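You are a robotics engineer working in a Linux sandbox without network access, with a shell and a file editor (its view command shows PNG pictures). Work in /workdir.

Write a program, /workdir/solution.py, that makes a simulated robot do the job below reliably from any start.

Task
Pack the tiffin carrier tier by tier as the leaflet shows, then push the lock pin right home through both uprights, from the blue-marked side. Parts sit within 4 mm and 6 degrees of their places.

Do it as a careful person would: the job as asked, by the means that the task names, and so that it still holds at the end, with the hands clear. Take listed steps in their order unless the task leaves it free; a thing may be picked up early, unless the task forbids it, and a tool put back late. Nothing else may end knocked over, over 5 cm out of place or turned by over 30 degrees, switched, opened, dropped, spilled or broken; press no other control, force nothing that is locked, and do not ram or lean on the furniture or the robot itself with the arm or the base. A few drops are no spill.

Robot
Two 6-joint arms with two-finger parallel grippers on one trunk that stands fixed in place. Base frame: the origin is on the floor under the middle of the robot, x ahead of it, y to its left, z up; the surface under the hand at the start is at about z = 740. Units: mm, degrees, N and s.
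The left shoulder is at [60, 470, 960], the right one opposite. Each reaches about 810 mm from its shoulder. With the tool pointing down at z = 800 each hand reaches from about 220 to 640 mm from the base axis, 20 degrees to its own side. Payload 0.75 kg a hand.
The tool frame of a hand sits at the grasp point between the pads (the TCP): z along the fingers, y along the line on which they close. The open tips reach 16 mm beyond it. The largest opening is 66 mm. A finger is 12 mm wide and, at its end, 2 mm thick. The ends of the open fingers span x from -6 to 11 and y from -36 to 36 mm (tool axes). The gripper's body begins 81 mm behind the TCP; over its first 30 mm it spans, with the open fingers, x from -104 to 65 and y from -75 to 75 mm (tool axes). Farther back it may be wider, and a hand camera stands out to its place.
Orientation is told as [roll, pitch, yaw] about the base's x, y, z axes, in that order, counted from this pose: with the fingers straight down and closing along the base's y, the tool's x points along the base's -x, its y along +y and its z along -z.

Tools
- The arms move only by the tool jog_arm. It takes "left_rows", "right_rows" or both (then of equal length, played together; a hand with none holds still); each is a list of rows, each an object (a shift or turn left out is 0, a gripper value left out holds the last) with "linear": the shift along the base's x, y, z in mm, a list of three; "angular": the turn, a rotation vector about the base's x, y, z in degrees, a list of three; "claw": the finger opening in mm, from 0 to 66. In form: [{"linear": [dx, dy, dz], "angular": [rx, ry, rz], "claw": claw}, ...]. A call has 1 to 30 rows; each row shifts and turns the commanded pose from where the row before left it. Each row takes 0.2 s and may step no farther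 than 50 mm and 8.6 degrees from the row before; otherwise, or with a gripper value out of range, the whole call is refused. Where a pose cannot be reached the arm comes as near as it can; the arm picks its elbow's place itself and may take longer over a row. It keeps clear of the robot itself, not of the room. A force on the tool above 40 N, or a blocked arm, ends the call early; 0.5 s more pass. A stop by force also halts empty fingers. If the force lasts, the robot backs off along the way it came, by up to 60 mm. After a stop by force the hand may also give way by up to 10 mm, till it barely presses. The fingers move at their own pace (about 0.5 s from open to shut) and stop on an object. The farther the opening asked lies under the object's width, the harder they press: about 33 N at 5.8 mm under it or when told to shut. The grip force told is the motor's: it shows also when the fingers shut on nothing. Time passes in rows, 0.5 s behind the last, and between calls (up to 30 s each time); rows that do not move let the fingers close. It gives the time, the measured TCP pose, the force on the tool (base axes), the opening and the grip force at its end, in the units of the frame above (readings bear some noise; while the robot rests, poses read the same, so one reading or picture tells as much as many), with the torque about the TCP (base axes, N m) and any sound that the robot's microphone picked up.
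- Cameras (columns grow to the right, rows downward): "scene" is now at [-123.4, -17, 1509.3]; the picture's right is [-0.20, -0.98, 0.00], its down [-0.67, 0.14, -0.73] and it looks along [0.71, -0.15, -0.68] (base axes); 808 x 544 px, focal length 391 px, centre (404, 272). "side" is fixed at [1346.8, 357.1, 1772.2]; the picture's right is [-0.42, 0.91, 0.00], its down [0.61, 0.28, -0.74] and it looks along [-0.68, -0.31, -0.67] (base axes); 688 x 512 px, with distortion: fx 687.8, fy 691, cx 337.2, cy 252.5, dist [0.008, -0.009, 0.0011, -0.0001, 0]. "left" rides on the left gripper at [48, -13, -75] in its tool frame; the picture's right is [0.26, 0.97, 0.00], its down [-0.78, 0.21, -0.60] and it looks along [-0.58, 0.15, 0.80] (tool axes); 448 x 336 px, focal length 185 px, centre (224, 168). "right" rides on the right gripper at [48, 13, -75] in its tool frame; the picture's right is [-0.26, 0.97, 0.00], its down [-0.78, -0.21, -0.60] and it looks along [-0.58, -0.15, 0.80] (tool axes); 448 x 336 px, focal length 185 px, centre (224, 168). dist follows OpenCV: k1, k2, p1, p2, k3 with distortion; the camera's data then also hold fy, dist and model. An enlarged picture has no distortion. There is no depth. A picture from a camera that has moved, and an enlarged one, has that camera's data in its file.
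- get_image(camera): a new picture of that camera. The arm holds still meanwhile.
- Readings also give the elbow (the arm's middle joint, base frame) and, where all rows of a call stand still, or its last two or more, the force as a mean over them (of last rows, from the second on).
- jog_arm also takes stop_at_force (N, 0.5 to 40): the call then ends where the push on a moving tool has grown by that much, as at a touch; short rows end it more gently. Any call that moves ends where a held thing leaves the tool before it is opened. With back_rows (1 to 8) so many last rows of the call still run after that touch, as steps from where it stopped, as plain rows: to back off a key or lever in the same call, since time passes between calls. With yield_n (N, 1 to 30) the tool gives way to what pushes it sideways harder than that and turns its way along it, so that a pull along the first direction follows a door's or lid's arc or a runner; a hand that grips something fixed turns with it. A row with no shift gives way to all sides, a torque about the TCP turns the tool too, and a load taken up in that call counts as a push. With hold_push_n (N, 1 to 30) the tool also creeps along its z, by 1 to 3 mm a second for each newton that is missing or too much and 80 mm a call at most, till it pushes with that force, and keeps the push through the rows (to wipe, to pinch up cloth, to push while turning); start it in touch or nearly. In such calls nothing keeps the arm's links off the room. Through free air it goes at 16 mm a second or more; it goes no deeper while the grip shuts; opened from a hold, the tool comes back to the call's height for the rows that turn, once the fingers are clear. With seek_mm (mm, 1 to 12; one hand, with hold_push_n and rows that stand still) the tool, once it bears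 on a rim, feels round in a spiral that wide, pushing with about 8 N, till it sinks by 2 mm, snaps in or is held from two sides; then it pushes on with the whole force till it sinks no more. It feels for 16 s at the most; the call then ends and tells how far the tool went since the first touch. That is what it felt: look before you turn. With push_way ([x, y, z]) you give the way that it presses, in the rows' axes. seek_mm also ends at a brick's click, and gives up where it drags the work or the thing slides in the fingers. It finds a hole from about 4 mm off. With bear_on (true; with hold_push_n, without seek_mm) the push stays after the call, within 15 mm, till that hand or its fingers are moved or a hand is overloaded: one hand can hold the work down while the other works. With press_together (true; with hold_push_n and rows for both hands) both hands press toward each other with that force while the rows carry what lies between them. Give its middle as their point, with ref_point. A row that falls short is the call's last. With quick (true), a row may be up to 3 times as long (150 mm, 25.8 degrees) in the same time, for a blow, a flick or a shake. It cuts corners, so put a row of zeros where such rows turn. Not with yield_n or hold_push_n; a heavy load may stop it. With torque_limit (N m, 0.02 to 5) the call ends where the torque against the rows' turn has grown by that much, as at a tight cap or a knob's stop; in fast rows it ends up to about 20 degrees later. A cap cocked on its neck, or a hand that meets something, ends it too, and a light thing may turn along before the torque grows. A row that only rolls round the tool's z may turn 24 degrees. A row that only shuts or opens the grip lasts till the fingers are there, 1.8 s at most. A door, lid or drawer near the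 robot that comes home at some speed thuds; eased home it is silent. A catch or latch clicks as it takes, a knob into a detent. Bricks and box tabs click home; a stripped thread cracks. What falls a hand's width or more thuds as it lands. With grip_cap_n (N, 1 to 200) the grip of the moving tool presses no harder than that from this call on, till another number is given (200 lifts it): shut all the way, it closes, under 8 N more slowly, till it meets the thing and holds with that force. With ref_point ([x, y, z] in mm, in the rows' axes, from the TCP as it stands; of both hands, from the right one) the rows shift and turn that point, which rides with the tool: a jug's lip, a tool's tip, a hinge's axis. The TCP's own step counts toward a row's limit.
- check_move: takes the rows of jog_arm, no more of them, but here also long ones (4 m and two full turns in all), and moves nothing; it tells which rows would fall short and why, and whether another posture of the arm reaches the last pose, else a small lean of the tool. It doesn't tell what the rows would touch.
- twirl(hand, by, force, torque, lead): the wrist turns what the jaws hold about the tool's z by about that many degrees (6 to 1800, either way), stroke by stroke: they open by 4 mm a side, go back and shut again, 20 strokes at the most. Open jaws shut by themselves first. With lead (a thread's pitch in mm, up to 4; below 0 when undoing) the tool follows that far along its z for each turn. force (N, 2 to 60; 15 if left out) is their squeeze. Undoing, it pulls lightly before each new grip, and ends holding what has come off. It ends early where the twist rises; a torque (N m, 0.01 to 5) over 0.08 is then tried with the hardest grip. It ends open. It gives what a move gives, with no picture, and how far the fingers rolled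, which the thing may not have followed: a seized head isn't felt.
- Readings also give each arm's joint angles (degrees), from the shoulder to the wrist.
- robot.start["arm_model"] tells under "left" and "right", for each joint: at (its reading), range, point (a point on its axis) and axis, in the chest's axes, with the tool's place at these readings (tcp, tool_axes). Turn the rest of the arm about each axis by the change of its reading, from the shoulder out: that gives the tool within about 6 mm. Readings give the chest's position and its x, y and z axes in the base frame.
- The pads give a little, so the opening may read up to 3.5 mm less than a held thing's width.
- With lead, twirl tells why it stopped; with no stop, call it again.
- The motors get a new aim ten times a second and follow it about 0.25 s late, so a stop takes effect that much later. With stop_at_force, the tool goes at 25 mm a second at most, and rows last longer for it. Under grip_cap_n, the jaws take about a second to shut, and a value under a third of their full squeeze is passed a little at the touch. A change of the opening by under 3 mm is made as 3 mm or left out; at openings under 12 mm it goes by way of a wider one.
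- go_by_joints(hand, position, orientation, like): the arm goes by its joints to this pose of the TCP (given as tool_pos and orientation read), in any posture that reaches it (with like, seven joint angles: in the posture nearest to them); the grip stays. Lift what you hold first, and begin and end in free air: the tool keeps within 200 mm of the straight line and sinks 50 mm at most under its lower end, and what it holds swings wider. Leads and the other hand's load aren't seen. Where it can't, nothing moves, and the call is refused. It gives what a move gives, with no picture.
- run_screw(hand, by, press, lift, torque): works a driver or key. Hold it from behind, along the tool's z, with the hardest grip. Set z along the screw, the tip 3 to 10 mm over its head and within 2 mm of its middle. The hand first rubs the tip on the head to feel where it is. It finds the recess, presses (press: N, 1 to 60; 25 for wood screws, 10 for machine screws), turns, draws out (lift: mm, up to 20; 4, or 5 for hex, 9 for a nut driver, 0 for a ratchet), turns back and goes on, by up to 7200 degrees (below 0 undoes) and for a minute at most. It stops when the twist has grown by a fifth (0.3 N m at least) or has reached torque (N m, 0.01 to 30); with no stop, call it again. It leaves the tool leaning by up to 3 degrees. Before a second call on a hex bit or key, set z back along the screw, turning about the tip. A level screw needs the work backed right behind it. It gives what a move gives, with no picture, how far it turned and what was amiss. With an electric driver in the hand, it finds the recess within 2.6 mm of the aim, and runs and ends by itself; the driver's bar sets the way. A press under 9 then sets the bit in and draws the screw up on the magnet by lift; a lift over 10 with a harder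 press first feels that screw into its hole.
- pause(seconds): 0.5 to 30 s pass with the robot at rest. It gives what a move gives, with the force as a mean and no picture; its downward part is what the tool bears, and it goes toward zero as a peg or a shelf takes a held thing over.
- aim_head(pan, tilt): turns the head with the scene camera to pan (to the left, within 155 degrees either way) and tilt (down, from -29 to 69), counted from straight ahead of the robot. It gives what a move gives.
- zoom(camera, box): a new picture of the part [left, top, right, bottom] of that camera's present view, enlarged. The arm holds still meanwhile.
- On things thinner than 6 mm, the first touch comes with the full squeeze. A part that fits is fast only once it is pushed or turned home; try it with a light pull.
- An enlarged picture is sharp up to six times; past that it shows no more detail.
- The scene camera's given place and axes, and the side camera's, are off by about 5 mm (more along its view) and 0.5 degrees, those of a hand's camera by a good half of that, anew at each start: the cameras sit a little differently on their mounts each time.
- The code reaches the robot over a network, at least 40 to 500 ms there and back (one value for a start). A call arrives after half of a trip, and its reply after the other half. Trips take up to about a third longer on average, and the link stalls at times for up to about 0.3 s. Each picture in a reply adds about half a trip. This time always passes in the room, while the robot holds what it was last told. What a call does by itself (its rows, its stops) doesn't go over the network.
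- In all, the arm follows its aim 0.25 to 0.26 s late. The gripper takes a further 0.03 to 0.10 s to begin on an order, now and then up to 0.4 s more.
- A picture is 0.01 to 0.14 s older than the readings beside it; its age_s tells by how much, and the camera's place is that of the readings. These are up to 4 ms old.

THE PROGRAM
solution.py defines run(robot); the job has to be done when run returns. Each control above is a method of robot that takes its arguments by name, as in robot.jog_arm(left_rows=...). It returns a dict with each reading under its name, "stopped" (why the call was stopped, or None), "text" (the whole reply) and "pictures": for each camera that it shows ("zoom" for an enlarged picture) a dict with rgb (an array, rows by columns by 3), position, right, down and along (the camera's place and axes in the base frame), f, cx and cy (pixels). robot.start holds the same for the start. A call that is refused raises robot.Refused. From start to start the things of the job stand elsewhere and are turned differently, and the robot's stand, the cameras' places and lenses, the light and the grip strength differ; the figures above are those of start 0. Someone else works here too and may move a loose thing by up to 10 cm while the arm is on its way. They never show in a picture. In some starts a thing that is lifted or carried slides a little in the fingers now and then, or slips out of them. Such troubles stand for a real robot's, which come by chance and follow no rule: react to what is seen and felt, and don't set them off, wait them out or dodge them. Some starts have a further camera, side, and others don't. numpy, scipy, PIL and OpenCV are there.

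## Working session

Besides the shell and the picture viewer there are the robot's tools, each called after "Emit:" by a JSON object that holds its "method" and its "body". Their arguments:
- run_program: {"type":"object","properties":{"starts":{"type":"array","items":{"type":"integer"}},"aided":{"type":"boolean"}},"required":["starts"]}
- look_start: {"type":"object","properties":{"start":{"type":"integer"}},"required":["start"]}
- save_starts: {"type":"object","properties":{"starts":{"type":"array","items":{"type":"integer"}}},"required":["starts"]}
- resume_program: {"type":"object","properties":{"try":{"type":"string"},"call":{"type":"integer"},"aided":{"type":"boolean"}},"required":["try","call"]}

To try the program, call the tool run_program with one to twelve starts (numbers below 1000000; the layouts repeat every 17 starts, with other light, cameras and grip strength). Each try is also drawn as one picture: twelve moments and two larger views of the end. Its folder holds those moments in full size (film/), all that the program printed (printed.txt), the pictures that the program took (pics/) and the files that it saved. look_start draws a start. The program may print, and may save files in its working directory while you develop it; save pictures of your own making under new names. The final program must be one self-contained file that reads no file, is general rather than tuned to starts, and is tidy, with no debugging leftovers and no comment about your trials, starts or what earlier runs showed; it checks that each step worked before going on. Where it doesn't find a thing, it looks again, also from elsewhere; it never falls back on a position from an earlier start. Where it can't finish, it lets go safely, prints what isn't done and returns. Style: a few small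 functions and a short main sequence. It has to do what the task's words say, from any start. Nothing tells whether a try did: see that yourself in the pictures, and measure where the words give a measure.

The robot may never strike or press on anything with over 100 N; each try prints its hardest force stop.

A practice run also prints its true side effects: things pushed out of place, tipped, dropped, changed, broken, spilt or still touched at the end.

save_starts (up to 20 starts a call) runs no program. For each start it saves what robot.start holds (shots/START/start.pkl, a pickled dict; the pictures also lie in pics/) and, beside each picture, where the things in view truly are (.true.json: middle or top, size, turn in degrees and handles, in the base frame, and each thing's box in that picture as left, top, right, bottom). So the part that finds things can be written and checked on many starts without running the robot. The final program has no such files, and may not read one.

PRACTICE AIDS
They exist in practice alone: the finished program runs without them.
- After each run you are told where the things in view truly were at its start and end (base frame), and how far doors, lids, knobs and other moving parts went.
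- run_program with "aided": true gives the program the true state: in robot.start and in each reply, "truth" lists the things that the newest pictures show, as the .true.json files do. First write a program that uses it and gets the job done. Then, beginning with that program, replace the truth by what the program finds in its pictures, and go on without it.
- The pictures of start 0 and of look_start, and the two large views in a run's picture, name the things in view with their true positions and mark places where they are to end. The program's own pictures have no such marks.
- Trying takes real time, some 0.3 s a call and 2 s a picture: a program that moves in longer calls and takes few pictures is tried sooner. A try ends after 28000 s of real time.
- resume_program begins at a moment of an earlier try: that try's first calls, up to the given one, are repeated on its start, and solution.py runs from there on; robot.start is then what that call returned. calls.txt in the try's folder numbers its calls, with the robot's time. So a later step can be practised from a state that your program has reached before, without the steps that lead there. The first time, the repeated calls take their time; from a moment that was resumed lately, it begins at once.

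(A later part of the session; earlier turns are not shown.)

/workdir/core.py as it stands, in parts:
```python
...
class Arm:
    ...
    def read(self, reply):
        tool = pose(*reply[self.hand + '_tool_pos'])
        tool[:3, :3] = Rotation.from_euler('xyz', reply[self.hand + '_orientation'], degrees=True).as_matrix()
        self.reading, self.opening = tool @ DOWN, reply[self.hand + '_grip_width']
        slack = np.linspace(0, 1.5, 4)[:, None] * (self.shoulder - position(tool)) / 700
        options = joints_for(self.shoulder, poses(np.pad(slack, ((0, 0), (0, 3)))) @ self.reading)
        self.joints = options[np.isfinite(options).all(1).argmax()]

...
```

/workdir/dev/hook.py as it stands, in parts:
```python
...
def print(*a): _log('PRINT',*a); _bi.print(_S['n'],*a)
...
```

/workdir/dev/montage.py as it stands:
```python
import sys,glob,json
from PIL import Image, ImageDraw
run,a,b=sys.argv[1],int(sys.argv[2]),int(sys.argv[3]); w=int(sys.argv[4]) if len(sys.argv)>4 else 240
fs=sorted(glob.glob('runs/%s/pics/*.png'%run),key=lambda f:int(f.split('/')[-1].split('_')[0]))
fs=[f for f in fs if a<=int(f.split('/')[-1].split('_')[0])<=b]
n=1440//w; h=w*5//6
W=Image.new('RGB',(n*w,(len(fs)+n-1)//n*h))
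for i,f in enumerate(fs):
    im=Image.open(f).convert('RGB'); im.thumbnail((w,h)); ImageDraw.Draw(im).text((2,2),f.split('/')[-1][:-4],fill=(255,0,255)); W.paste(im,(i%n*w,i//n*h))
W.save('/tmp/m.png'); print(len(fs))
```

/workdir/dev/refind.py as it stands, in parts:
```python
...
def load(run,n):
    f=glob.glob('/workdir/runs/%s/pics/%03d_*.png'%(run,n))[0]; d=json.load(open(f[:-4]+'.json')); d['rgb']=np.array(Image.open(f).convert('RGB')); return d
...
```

```bash
cd /workdir && sed -n 1660,1910p solution.py
```

```text
        raise


def tool_for(arm, part, seat, distance):
    return seat_pose(seat, part, distance) @ inv(part.pose()) @ arm.pose()


def watch(cell, arm, part, seat, shift):
    """Measure the part against the frame and its top tier, which may all have shifted that much; True if seen."""
    marks = [cell.frame] + cell.packed(*TIERS)[-1:] if seat.holder else []
    for thing in marks[:1] + [part]:
        thing.loosen(shift, 1.5 * shift)
    things = marks + [part]
    for thing, *seen in zip(things, cell.look(arm.camera, *things), cell.look(cell.head, *things)):
        if marks and not any(seen) and (thing is part or False in seen):
            raise Trouble('the %s is not where it was expected' % thing.kind.name)
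    return any(seen)


def line_up(cell, arm, part, seat, distance, tolerance):
    """Bring the held part to a point on its way in, looking until it is there or is seen to push the carrier.

    Tells whether it came near enough. A pin that is held back has missed a hole and is not pushed on.
    """
    start = seat.holder.pose() @ seat.place
    for look in range(5):
        goal = tool_for(arm, part, seat, distance)
        points = apply(inv(arm.pose()) @ part.pose(), part.shape.corners[::7])
        way = position(seat_pose(seat, part, 1)) - position(seat_pose(seat, part))
        miss = arm.miss(goal, points, way)
        if miss < 1.3 * tolerance or look == 4 or np.isinf(arm.strain(goal, reserve=0.1)):
            return miss < 3 * tolerance
        if part.kind is PIN:
            arm.move(goal, step=2.5)
            if pin_gap(cell, part) > distance + 4.5:
                return False
        arm.settle(goal, tolerance, points, way, step=2.5 if part.kind is PIN else 6)
        watch(cell, arm, part, seat, 0.3)
        if apart(seat.holder.pose() @ seat.place, start) > 4.5:
            return False


def seated(part, seat, sideways, along):
    off = twist(seat_pose(seat, part), part.pose()) * part.kind.freedom
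    if part.kind is PIN:
        return abs(off[0]) < 0.6 * along and norm(off[1:3]) < 4 and norm(off[3:]) < 2.5
    return norm(off[:2]) < sideways and abs(off[2]) < along and norm(off[3:5]) < along and abs(off[5]) < 4.5


def bedded(part, seat):
    """The part's pose, laid flat on its seat."""
    return seat_pose(seat, part) @ level(inv(seat_pose(seat, part)) @ part.pose(), 0)


def go_home(cell, arm, part, seat):
    """Go the last stretch, with another go if the part sticks. The pin is pushed; the others are eased in.

    Tells whether the part hangs so close over its seat that it will sink flat onto it.
    """
    for goes_left in (2, 1, 0):
        line_up(cell, arm, part, seat, seat.pauses[-1], 1.2)
        arm.move(tool_for(arm, part, seat, -4 if part.kind is PIN else 2), step=2.5, free=part.kind is not PIN)
        watch(cell, arm, part, seat, 1)
        if seated(part, seat, sideways=6, along=3.5 if part.kind is PIN and goes_left else 8):
            return part.kind is not PIN and line_up(cell, arm, part, seat, 2.5, 1.0)
        arm.move(tool_for(arm, part, seat, seat.pauses[-1]), step=4, free=False)
    raise Trouble('the %s does not go home' % part.kind.name)


def let_go(cell, arm, part):
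    """Open as wide as there is room, and lift the hand off the part."""
    points = obstacles(cell, part)
    openings = [min(part.held_width + spare, 66) for spare in (18, 14, 10, 7)]
    arm.claw(next((wide for wide in openings if clearance(arm, arm.pose(), wide, points) > 2.5), openings[-1]))
    clear = backed_off(arm.pose(), 45) if part.fallen else pose(z=45) @ arm.pose()
    if part.kind is FRAME or part.fallen and lean(part.pose()) < FALLEN_LEAN:
        part.set(level(part.pose(), TABLE), (6 if part.fallen else 2.5) * FLAT)
    else:
        part.set(part.pose(), 2.5)
    part.moves += 1
    arm.move(clear, step=5, free=False)


def set_down(cell, arm, part, seat, blind=False):
    """Stand the held part on the table; if blind, whether or not it is seen on the way."""
    cell.stale = True
    travel(cell, arm, arm.within_reach(tool_for(arm, part, seat, seat.pauses[0]), 0.7))
    for distance in (seat.pauses[1], seat.pauses[1] / 2, -2.5):
        if not watch(cell, arm, part, seat, 1.5) and not blind:
            raise Trouble('the %s has moved in the hand' % part.kind.name)
        arm.move(tool_for(arm, part, seat, distance), step=4, free=distance > 0)
    let_go(cell, arm, part)
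    watch(cell, arm, part, seat, 1)


def bring_in(cell, arm, part, seat):
    """Carry the held part to the carrier and lead it most of the way in."""
    def entry(higher):
        return arm.within_reach(pose(z=higher) @ tool_for(arm, part, seat, seat.pauses[0]), 0.7)

    travel(cell, arm, entry(30 if part.kind is PIN else 0))
    check_hold(cell, part)
    watch(cell, arm, part, seat, 0.5)
    arm.settle(entry(0), 3)
    for distance in seat.pauses[1:-1]:
        if not line_up(cell, arm, part, seat, distance, 1 if part.kind is PIN and distance in PIN_BEFORE_HOLES else 2):
            raise Trouble('the %s cannot be lined up' % part.kind.name)


def put_in(cell, arm, part, seat):
    """Pack the held part. It counts as packed once it is seen in its seat with the hand off it."""
    if pin_gap(cell, part) > PIN_THROUGH:
        bring_in(cell, arm, part, seat)
    sinks_flat = go_home(cell, arm, part, seat)
    let_go(cell, arm, part)
    if sinks_flat:
        part.set(bedded(part, seat), 2.5 * FLAT)
    watch(cell, arm, part, seat, 0.7)
    if not seated(part, seat, sideways=min(2.1 + 0.3 * part.moves, 3.2), along=3.5):
        raise Trouble('the %s is not seated' % part.kind.name)
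    part.set(part.pose() if part.kind is PIN else bedded(part, seat), 0.8 * FLAT, seat.holder)


def unload(cell, part):
    """Free the hand without a drop: on a free spot of the table, else where the part came from."""
    arm = part.holder
    if arm.opening < 1:
        return part.lose()
    plan = cell.view and out_of_way(cell, [part], cell.frame.pose())
    if plan:
        return set_down(cell, arm, part, plan.seat, blind=True)
    cell.stale = True
    travel(cell, arm, pose(z=LIFT) @ arm.origin)
    arm.move(arm.origin, step=4, free=False)
    let_go(cell, arm, part)


# ------------------------------------------------------------------- the task

def regroup(cell):
    """Make sure of what is in the hand, take the arms aside and look over the table."""
    if cell.held():
        try:
            check_hold(cell, cell.held())
        except Trouble:
            unload(cell, cell.held())
    park_both(cell)
    cell.survey()


def lookouts(cell, arm):
    """Take a free hand from one place above its half of the table to the next."""
    for x, y in ((300, 430), (400, 160), (450, 430), (300, 130)):
        lookout = pose(x, y * arm.side, TABLE + 290, rz=-20 * arm.side) @ DOWN
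        travel(cell, arm, arm.within_reach(lookout, 0.7), opening=60)
        yield arm.camera


def orient(cell, arm):
    """Learn afresh how far off an arm is, from parts that it sees at two places."""
    arm.unlearn()
    arm.oriented, cell.stale, places = True, True, 0
    for _ in lookouts(cell, arm):
        places += cell.register(arm) > 0
        if places == 2:
            break


def search_for(cell, kind):
    """Look closely for missing parts: with the head, then with the free hands from above the table."""
    park_both(cell)
    if cell.find_all(cell.head, cell.head.overview(), kind, thorough=True):
        return
    for arm in [arm for arm in cell.arms[::-1] if not cell.held(arm)]:
        found = any(cell.find_all(camera, camera.overview(), kind, thorough=True) for camera in lookouts(cell, arm))
        park(cell, arm)
        if found:
            return
    cell.vain_searches[kind.name] += 1
    raise (Trouble if cell.vain_searches[kind.name] < 4 else Stuck)('a %s is nowhere to be seen' % kind.name)


def step(cell, kind):
    """Take or put one part, on the way to having one more of this kind packed."""
    if cell.stale:
        regroup(cell)
    for arm in cell.arms:
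        if not arm.oriented and not cell.held():
            return orient(cell, arm)
    for needed in filter(cell.missing, (FRAME, kind)):
        search_for(cell, needed)
    plan = next_plan(cell, kind)
    if not plan:
        if cell.held():
            unload(cell, cell.held())
        else:
            cell.forget(cell.loose(kind)[0], refuted=True)
        raise Trouble('there is no way to pack the %s' % kind.name)
    if not plan.part.holder:
        take(cell, plan.arm, plan.part, plan.grip)
    else:
        (put_in if plan.seat.holder else set_down)(cell, plan.arm, plan.part, plan.seat)


def pack(cell, kind):
    """Pack all parts of a kind, looking anew after any trouble."""
    patience = 6 + 2 * kind.count
    for _ in range(50):
        try:
            step(cell, kind)
        except (Trouble, cell.robot.Refused) as trouble:
            print('Looking again:', trouble)
            cell.stale, patience = True, patience - 1
        if len(cell.packed(kind)) == kind.count:
            return
        if not patience:
            break
    raise Stuck('packing the %s did not work out' % kind.name)


def stand_clear(cell):
    """Set down what is still in a hand and take both arms aside."""
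    for _ in range(3):
        try:
            if cell.held():
                unload(cell, cell.held())
            return park_both(cell)
        except (Trouble, cell.robot.Refused) as trouble:
            print('While standing clear:', trouble)


def report(cell):
    undone = [kind.name for kind in LEAFLET if len(cell.packed(kind)) < kind.count]
    if undone:
        print('Not packed:', ', '.join(undone))
    elif False in cell.look(cell.head, cell.frame, *cell.packed(LID, PIN)):
        print('The carrier was packed and locked, but does not look so at the end.')
    else:
        print('The carrier is packed and locked.')


def run(robot):
    cell = Cell(robot)
    try:
        for kind in LEAFLET:
            pack(cell, kind)
    except Stuck as reason:
        print('Giving up:', reason)
    finally:
        stand_clear(cell)
        report(cell)
```

```bash
cd /workdir && python3 - <<'E'
import glob,json
fs=sorted(glob.glob('runs/056_start320/pics/*.json'),key=lambda f:int(f.split('/')[-1].split('_')[0]))
print(open(fs[30]).read()[:600])
last=None
for f in fs:
    d=json.load(open(f)); p=d.get('position')
    if p is None: continue
    k=tuple(round(x/10) for x in p)
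    if p[2]<1400 and k!=last:
        print(f.split('/')[-1].split('_')[0],[round(x) for x in p],end=' | ')
        last=k
E
```

```text
{"position": [-127.7, 0.1, 1499.4], "right": [0.0009, -1.0, 0.0], "down": [-0.7662, -0.0007, -0.6426], "along": [0.6426, 0.0006, -0.7662], "f": 1905.0, "cx": 1354.9, "cy": 161.5, "age_s": 0.122}
000 [323, 177, 1070] | 000 [289, -91, 1118] | 001 [323, 177, 1070] | 002 [289, -91, 1118] | 036 [250, 433, 1102] | 046 [352, 165, 1110] | 050 [352, 165, 1110] | 078 [251, -436, 1101] | 088 [357, -164, 1099] | 116 [548, 103, 1063] | 120 [545, 96, 1019] | 123 [546, 92, 987] | 128 [543, 92, 1006] | 132 [357, -2, 1027] | 136 [338, -11, 1011] | 139 [331, -9, 1000] | 145 [328, -14, 1046] | 169 [426, 114, 1036] | 172 [433, 110, 996] | 174 [434, 103, 962] | 179 [435, 105, 980] | 182 [314, 71, 996] | 185 [318, 73, 982] | 188 [317, 71, 974] | 194 [317, 69, 1010] | 217 [402, 216, 938] | 219 [403, 219, 899] | 221 [402, 219, 865] | 225 [401, 218, 889] | 228 [299, 64, 1045] | 234 [302, 62, 1031] | 238 [302, 61, 875] | 241 [303, 61, 865] | 250 [303, 60, 915] | 259 [594, -236, 933] | 262 [590, -235, 896] | 268 [568, -234, 873] | 295 [536, -259, 932] | 300 [528, -260, 900] | 303 [523, -261, 866] | 310 [527, -265, 889] | 312 [347, 8, 1049] | 323 [349, 8, 914] | 329 [350, 7, 887] | 335 [348, 8, 867] | 339 [349, 10, 916] | 345 [523, -167, 928] | 347 [524, -162, 886] | 349 [530, -160, 852] | 354 [528, -162, 874] | 356 [565, -352, 879] | 360 [564, -354, 862] | 363 [564, -354, 850] | 368 [563, -352, 888] | 389 [601, -380, 932] | 392 [604, -382, 892] | 394 [604, -377, 861] | 399 [604, -379, 884] | 403 [333, -16, 1053] | 407 [339, -13, 919] | 410 [337, -12, 894] | 413 [336, -12, 874] | 417 [336, -12, 920] | 425 [332, 442, 940] | 427 [330, 439, 901] | 429 [331, 441, 867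] | 432 [332, 441, 892] | 436 [301, 64, 1048] | 441 [303, 63, 1030] | 445 [303, 61, 919] | 448 [303, 60, 908] | 452 [304, 60, 954] | 461 [384, -216, 922] | 463 [380, -215, 884] | 465 [384, -210, 850] | 469 [382, -211, 876] | 471 [318, -35, 1033] | 479 [321, -30, 942] | 484 [321, -31, 916] | 487 [322, -31, 894] | 491 [322, -30, 895] | 495 [321, -29, 947] | 504 [313, 186, 918] | 506 [313, 182, 877] | 508 [312, 177, 843] | 511 [311, 176, 868] | 514 [335, 19, 1035] | 526 [338, 17, 942] | 529 [339, 16, 916] | 532 [339, 17, 896] | 536 [338, 16, 943] | 545 [379, -271, 921] | 547 [374, -272, 882] | 550 [377, -269, 850] | 553 [377, -269, 875] | 555 [312, -16, 1034] | 561 [314, -14, 940] | 564 [316, -14, 914] | 567 [316, -13, 894] | 573 [316, -14, 898] | 580 [316, -15, 893] | 588 [315, -13, 941] | 593 [589, -290, 904] | 595 [599, -288, 864] | 597 [607, -288, 830] | 600 [608, -288, 854] | 603 [383, -11, 1026] | 615 [382, -8, 920] | 619 [386, -2, 928] | 623 [385, -2, 902] | 626 [387, -8, 876] | 632 [388, -2, 880] | 639 [386, -5, 923] | 648 [569, 347, 940] | 650 [563, 347, 898] | 652 [563, 348, 864] | 655 [563, 348, 886] | 658 [301, 62, 1048] | 663 [304, 62, 1029] | 669 [304, 61, 962] | 672 [303, 61, 950] | 677 [304, 62, 999] | 684 [374, -375, 923] | 686 [372, -375, 886] | 688 [372, -372, 850] | 693 [381, -375, 884] | 696 [328, 15, 1047] | 704 [329, 19, 991] | 711 [330, 19, 973] | 720 [331, 18, 949] | 730 [331, 18, 1003] | 735 [461, -128, 936] | 737 [463, -130, 896] | 739 [463, -130, 861] | 743 [462, -128, 886] | 746 [352, -27, 1042] | 754 [353, -23, 997] | 759 [353, -24, 970] | 762 [353, -22, 952] | 766 [352, -21, 1001] | 774 [480, 312, 911] | 776 [477, 310, 872] | 779 [480, 306, 840] | 783 [480, 307, 864] | 785 [311, 47, 1021] | 791 [317, 44, 1014] | 794 [317, 44, 986] | 797 [317,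 44, 966] | 801 [316, 45, 1012] | 808 [372, -339, 920] | 812 [362, -342, 883] | 814 [360, -341, 848] | 819 [364, -342, 874] | 821 [181, -266, 1019] | 831 [190, -251, 991] | 834 [196, -240, 991] | 838 [218, -199, 990] | 841 [242, -156, 991] | 846 [257, -131, 990] | 849 [263, -121, 990] | 852 [268, -111, 990] | 856 [268, -107, 1038] | 
```

```bash
cd /workdir && python3 dev/montage.py 056_start320 259 302 240; sed -n 255,275p runs/056_start320/calls.txt | tr '\n' ';'
```

```text
20
255 471.4 s jog_arm;256 475.5 s jog_arm;257 477.1 s jog_arm;258 477.3 s zoom;259 480.2 s jog_arm;260 482.1 s jog_arm;261 483.9 s jog_arm;262 485.6 s jog_arm;263 485.9 s zoom;264 488.6 s jog_arm;265 488.9 s zoom;266 490.5 s jog_arm;267 491.8 s jog_arm;268 493.6 s jog_arm;269 494.9 s jog_arm;270 496.4 s jog_arm;271 499.0 s jog_arm;272 499.2 s zoom;273 504.3 s jog_arm;274 504.6 s zoom;275 505.1 s zoom;
```

View /tmp/m.png

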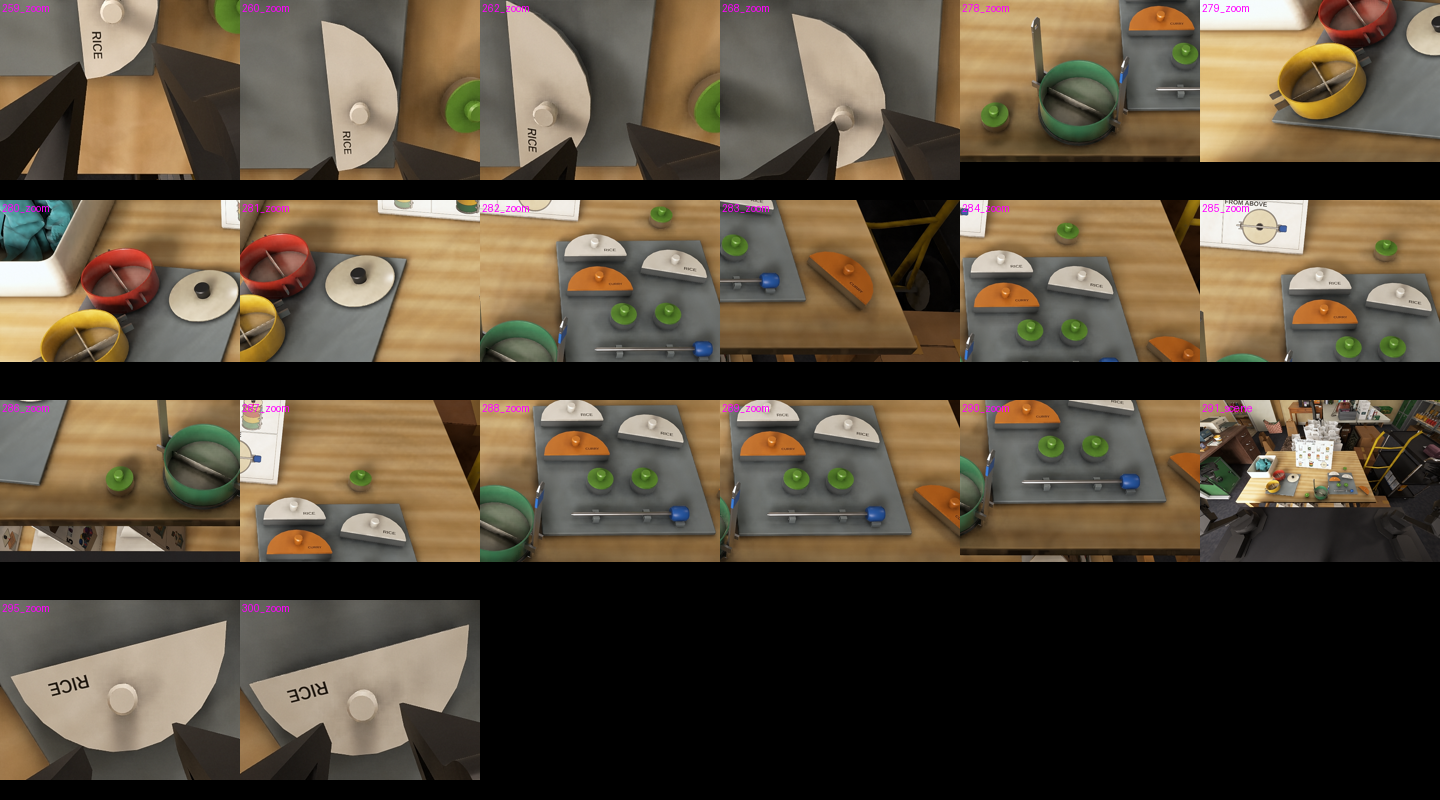

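```bash
cd /workdir && cmp solution.py bak/solution_055.py && cmp solution.py runs/056_start323/solution.py && echo "final file = tested file"; python3 -m py_compile solution.py && echo compiles; grep -n "open(\|pickle\|imwrite\|imread\|np.load\|np.save\|truth\|import os\|import sys\|TODO\|debug" solution.py; grep -n "print(" solution.py; grep -n -i "#" solution.py | grep -v -- "-----" | head -30; grep -n -i "trial\|earlier run\|start [0-9]" solution.py; cat runs/05[56]_start*/printed.txt | cut -c1-110 | sed 's/stopped in row [0-9]*//' | sort | uniq -c | sort -rn; grep -l "left the tool\|slipped\|dropped\|left the hand" runs/05[56]_start*/printed.txt
```

```text
final file = tested file
compiles
1871:            print('Looking again:', trouble)
1888:            print('While standing clear:', trouble)
1894:        print('Not packed:', ', '.join(undone))
1896:        print('The carrier was packed and locked, but does not look so at the end.')
1898:        print('The carrier is packed and locked.')
1907:        print('Giving up:', reason)
303:# A grip is a tool pose in the part's frame, the width that the fingers close on, and how awkward it is.
349:# Colours are logarithms relative to the table's: brightness, red over green, blue over green.
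350:# The blob is the radius and the height of the coloured patch. A part looks the same again after the turn.
351:# Freedom tells which of its three shifts and three turns matter. Falls are the angles that it may lie at after a drop.
1239:# A seat is a pose on a holder (None is the table). The pauses are distances on the way in.
     24 The carrier is packed and locked.
      5 Looking again: the right arm was stopped:  (right hand): the held thing left the tool; the com
      4 Looking again: the rice box is not under the hand
      4 Looking again: the chutney pot is not seated
      3 Looking again: the chutney pot is not under the hand
      1 Looking again: the right arm was stopped:  (right hand): the force on the tool passed its limi
      1 Looking again: the lock pin cannot be lined up
      1 Looking again: the left arm was stopped:  (left hand): the held thing left the tool; the comma
      1 Looking again: the green tier is not where it was expected
      1 Looking again: the frame is not under the hand
      1 Looking again: the curry box is not under the hand
runs/055_start302/printed.txt
runs/055_start303/printed.txt
runs/055_start307/printed.txt
runs/055_start309/printed.txt
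runs/056_start316/printed.txt
```

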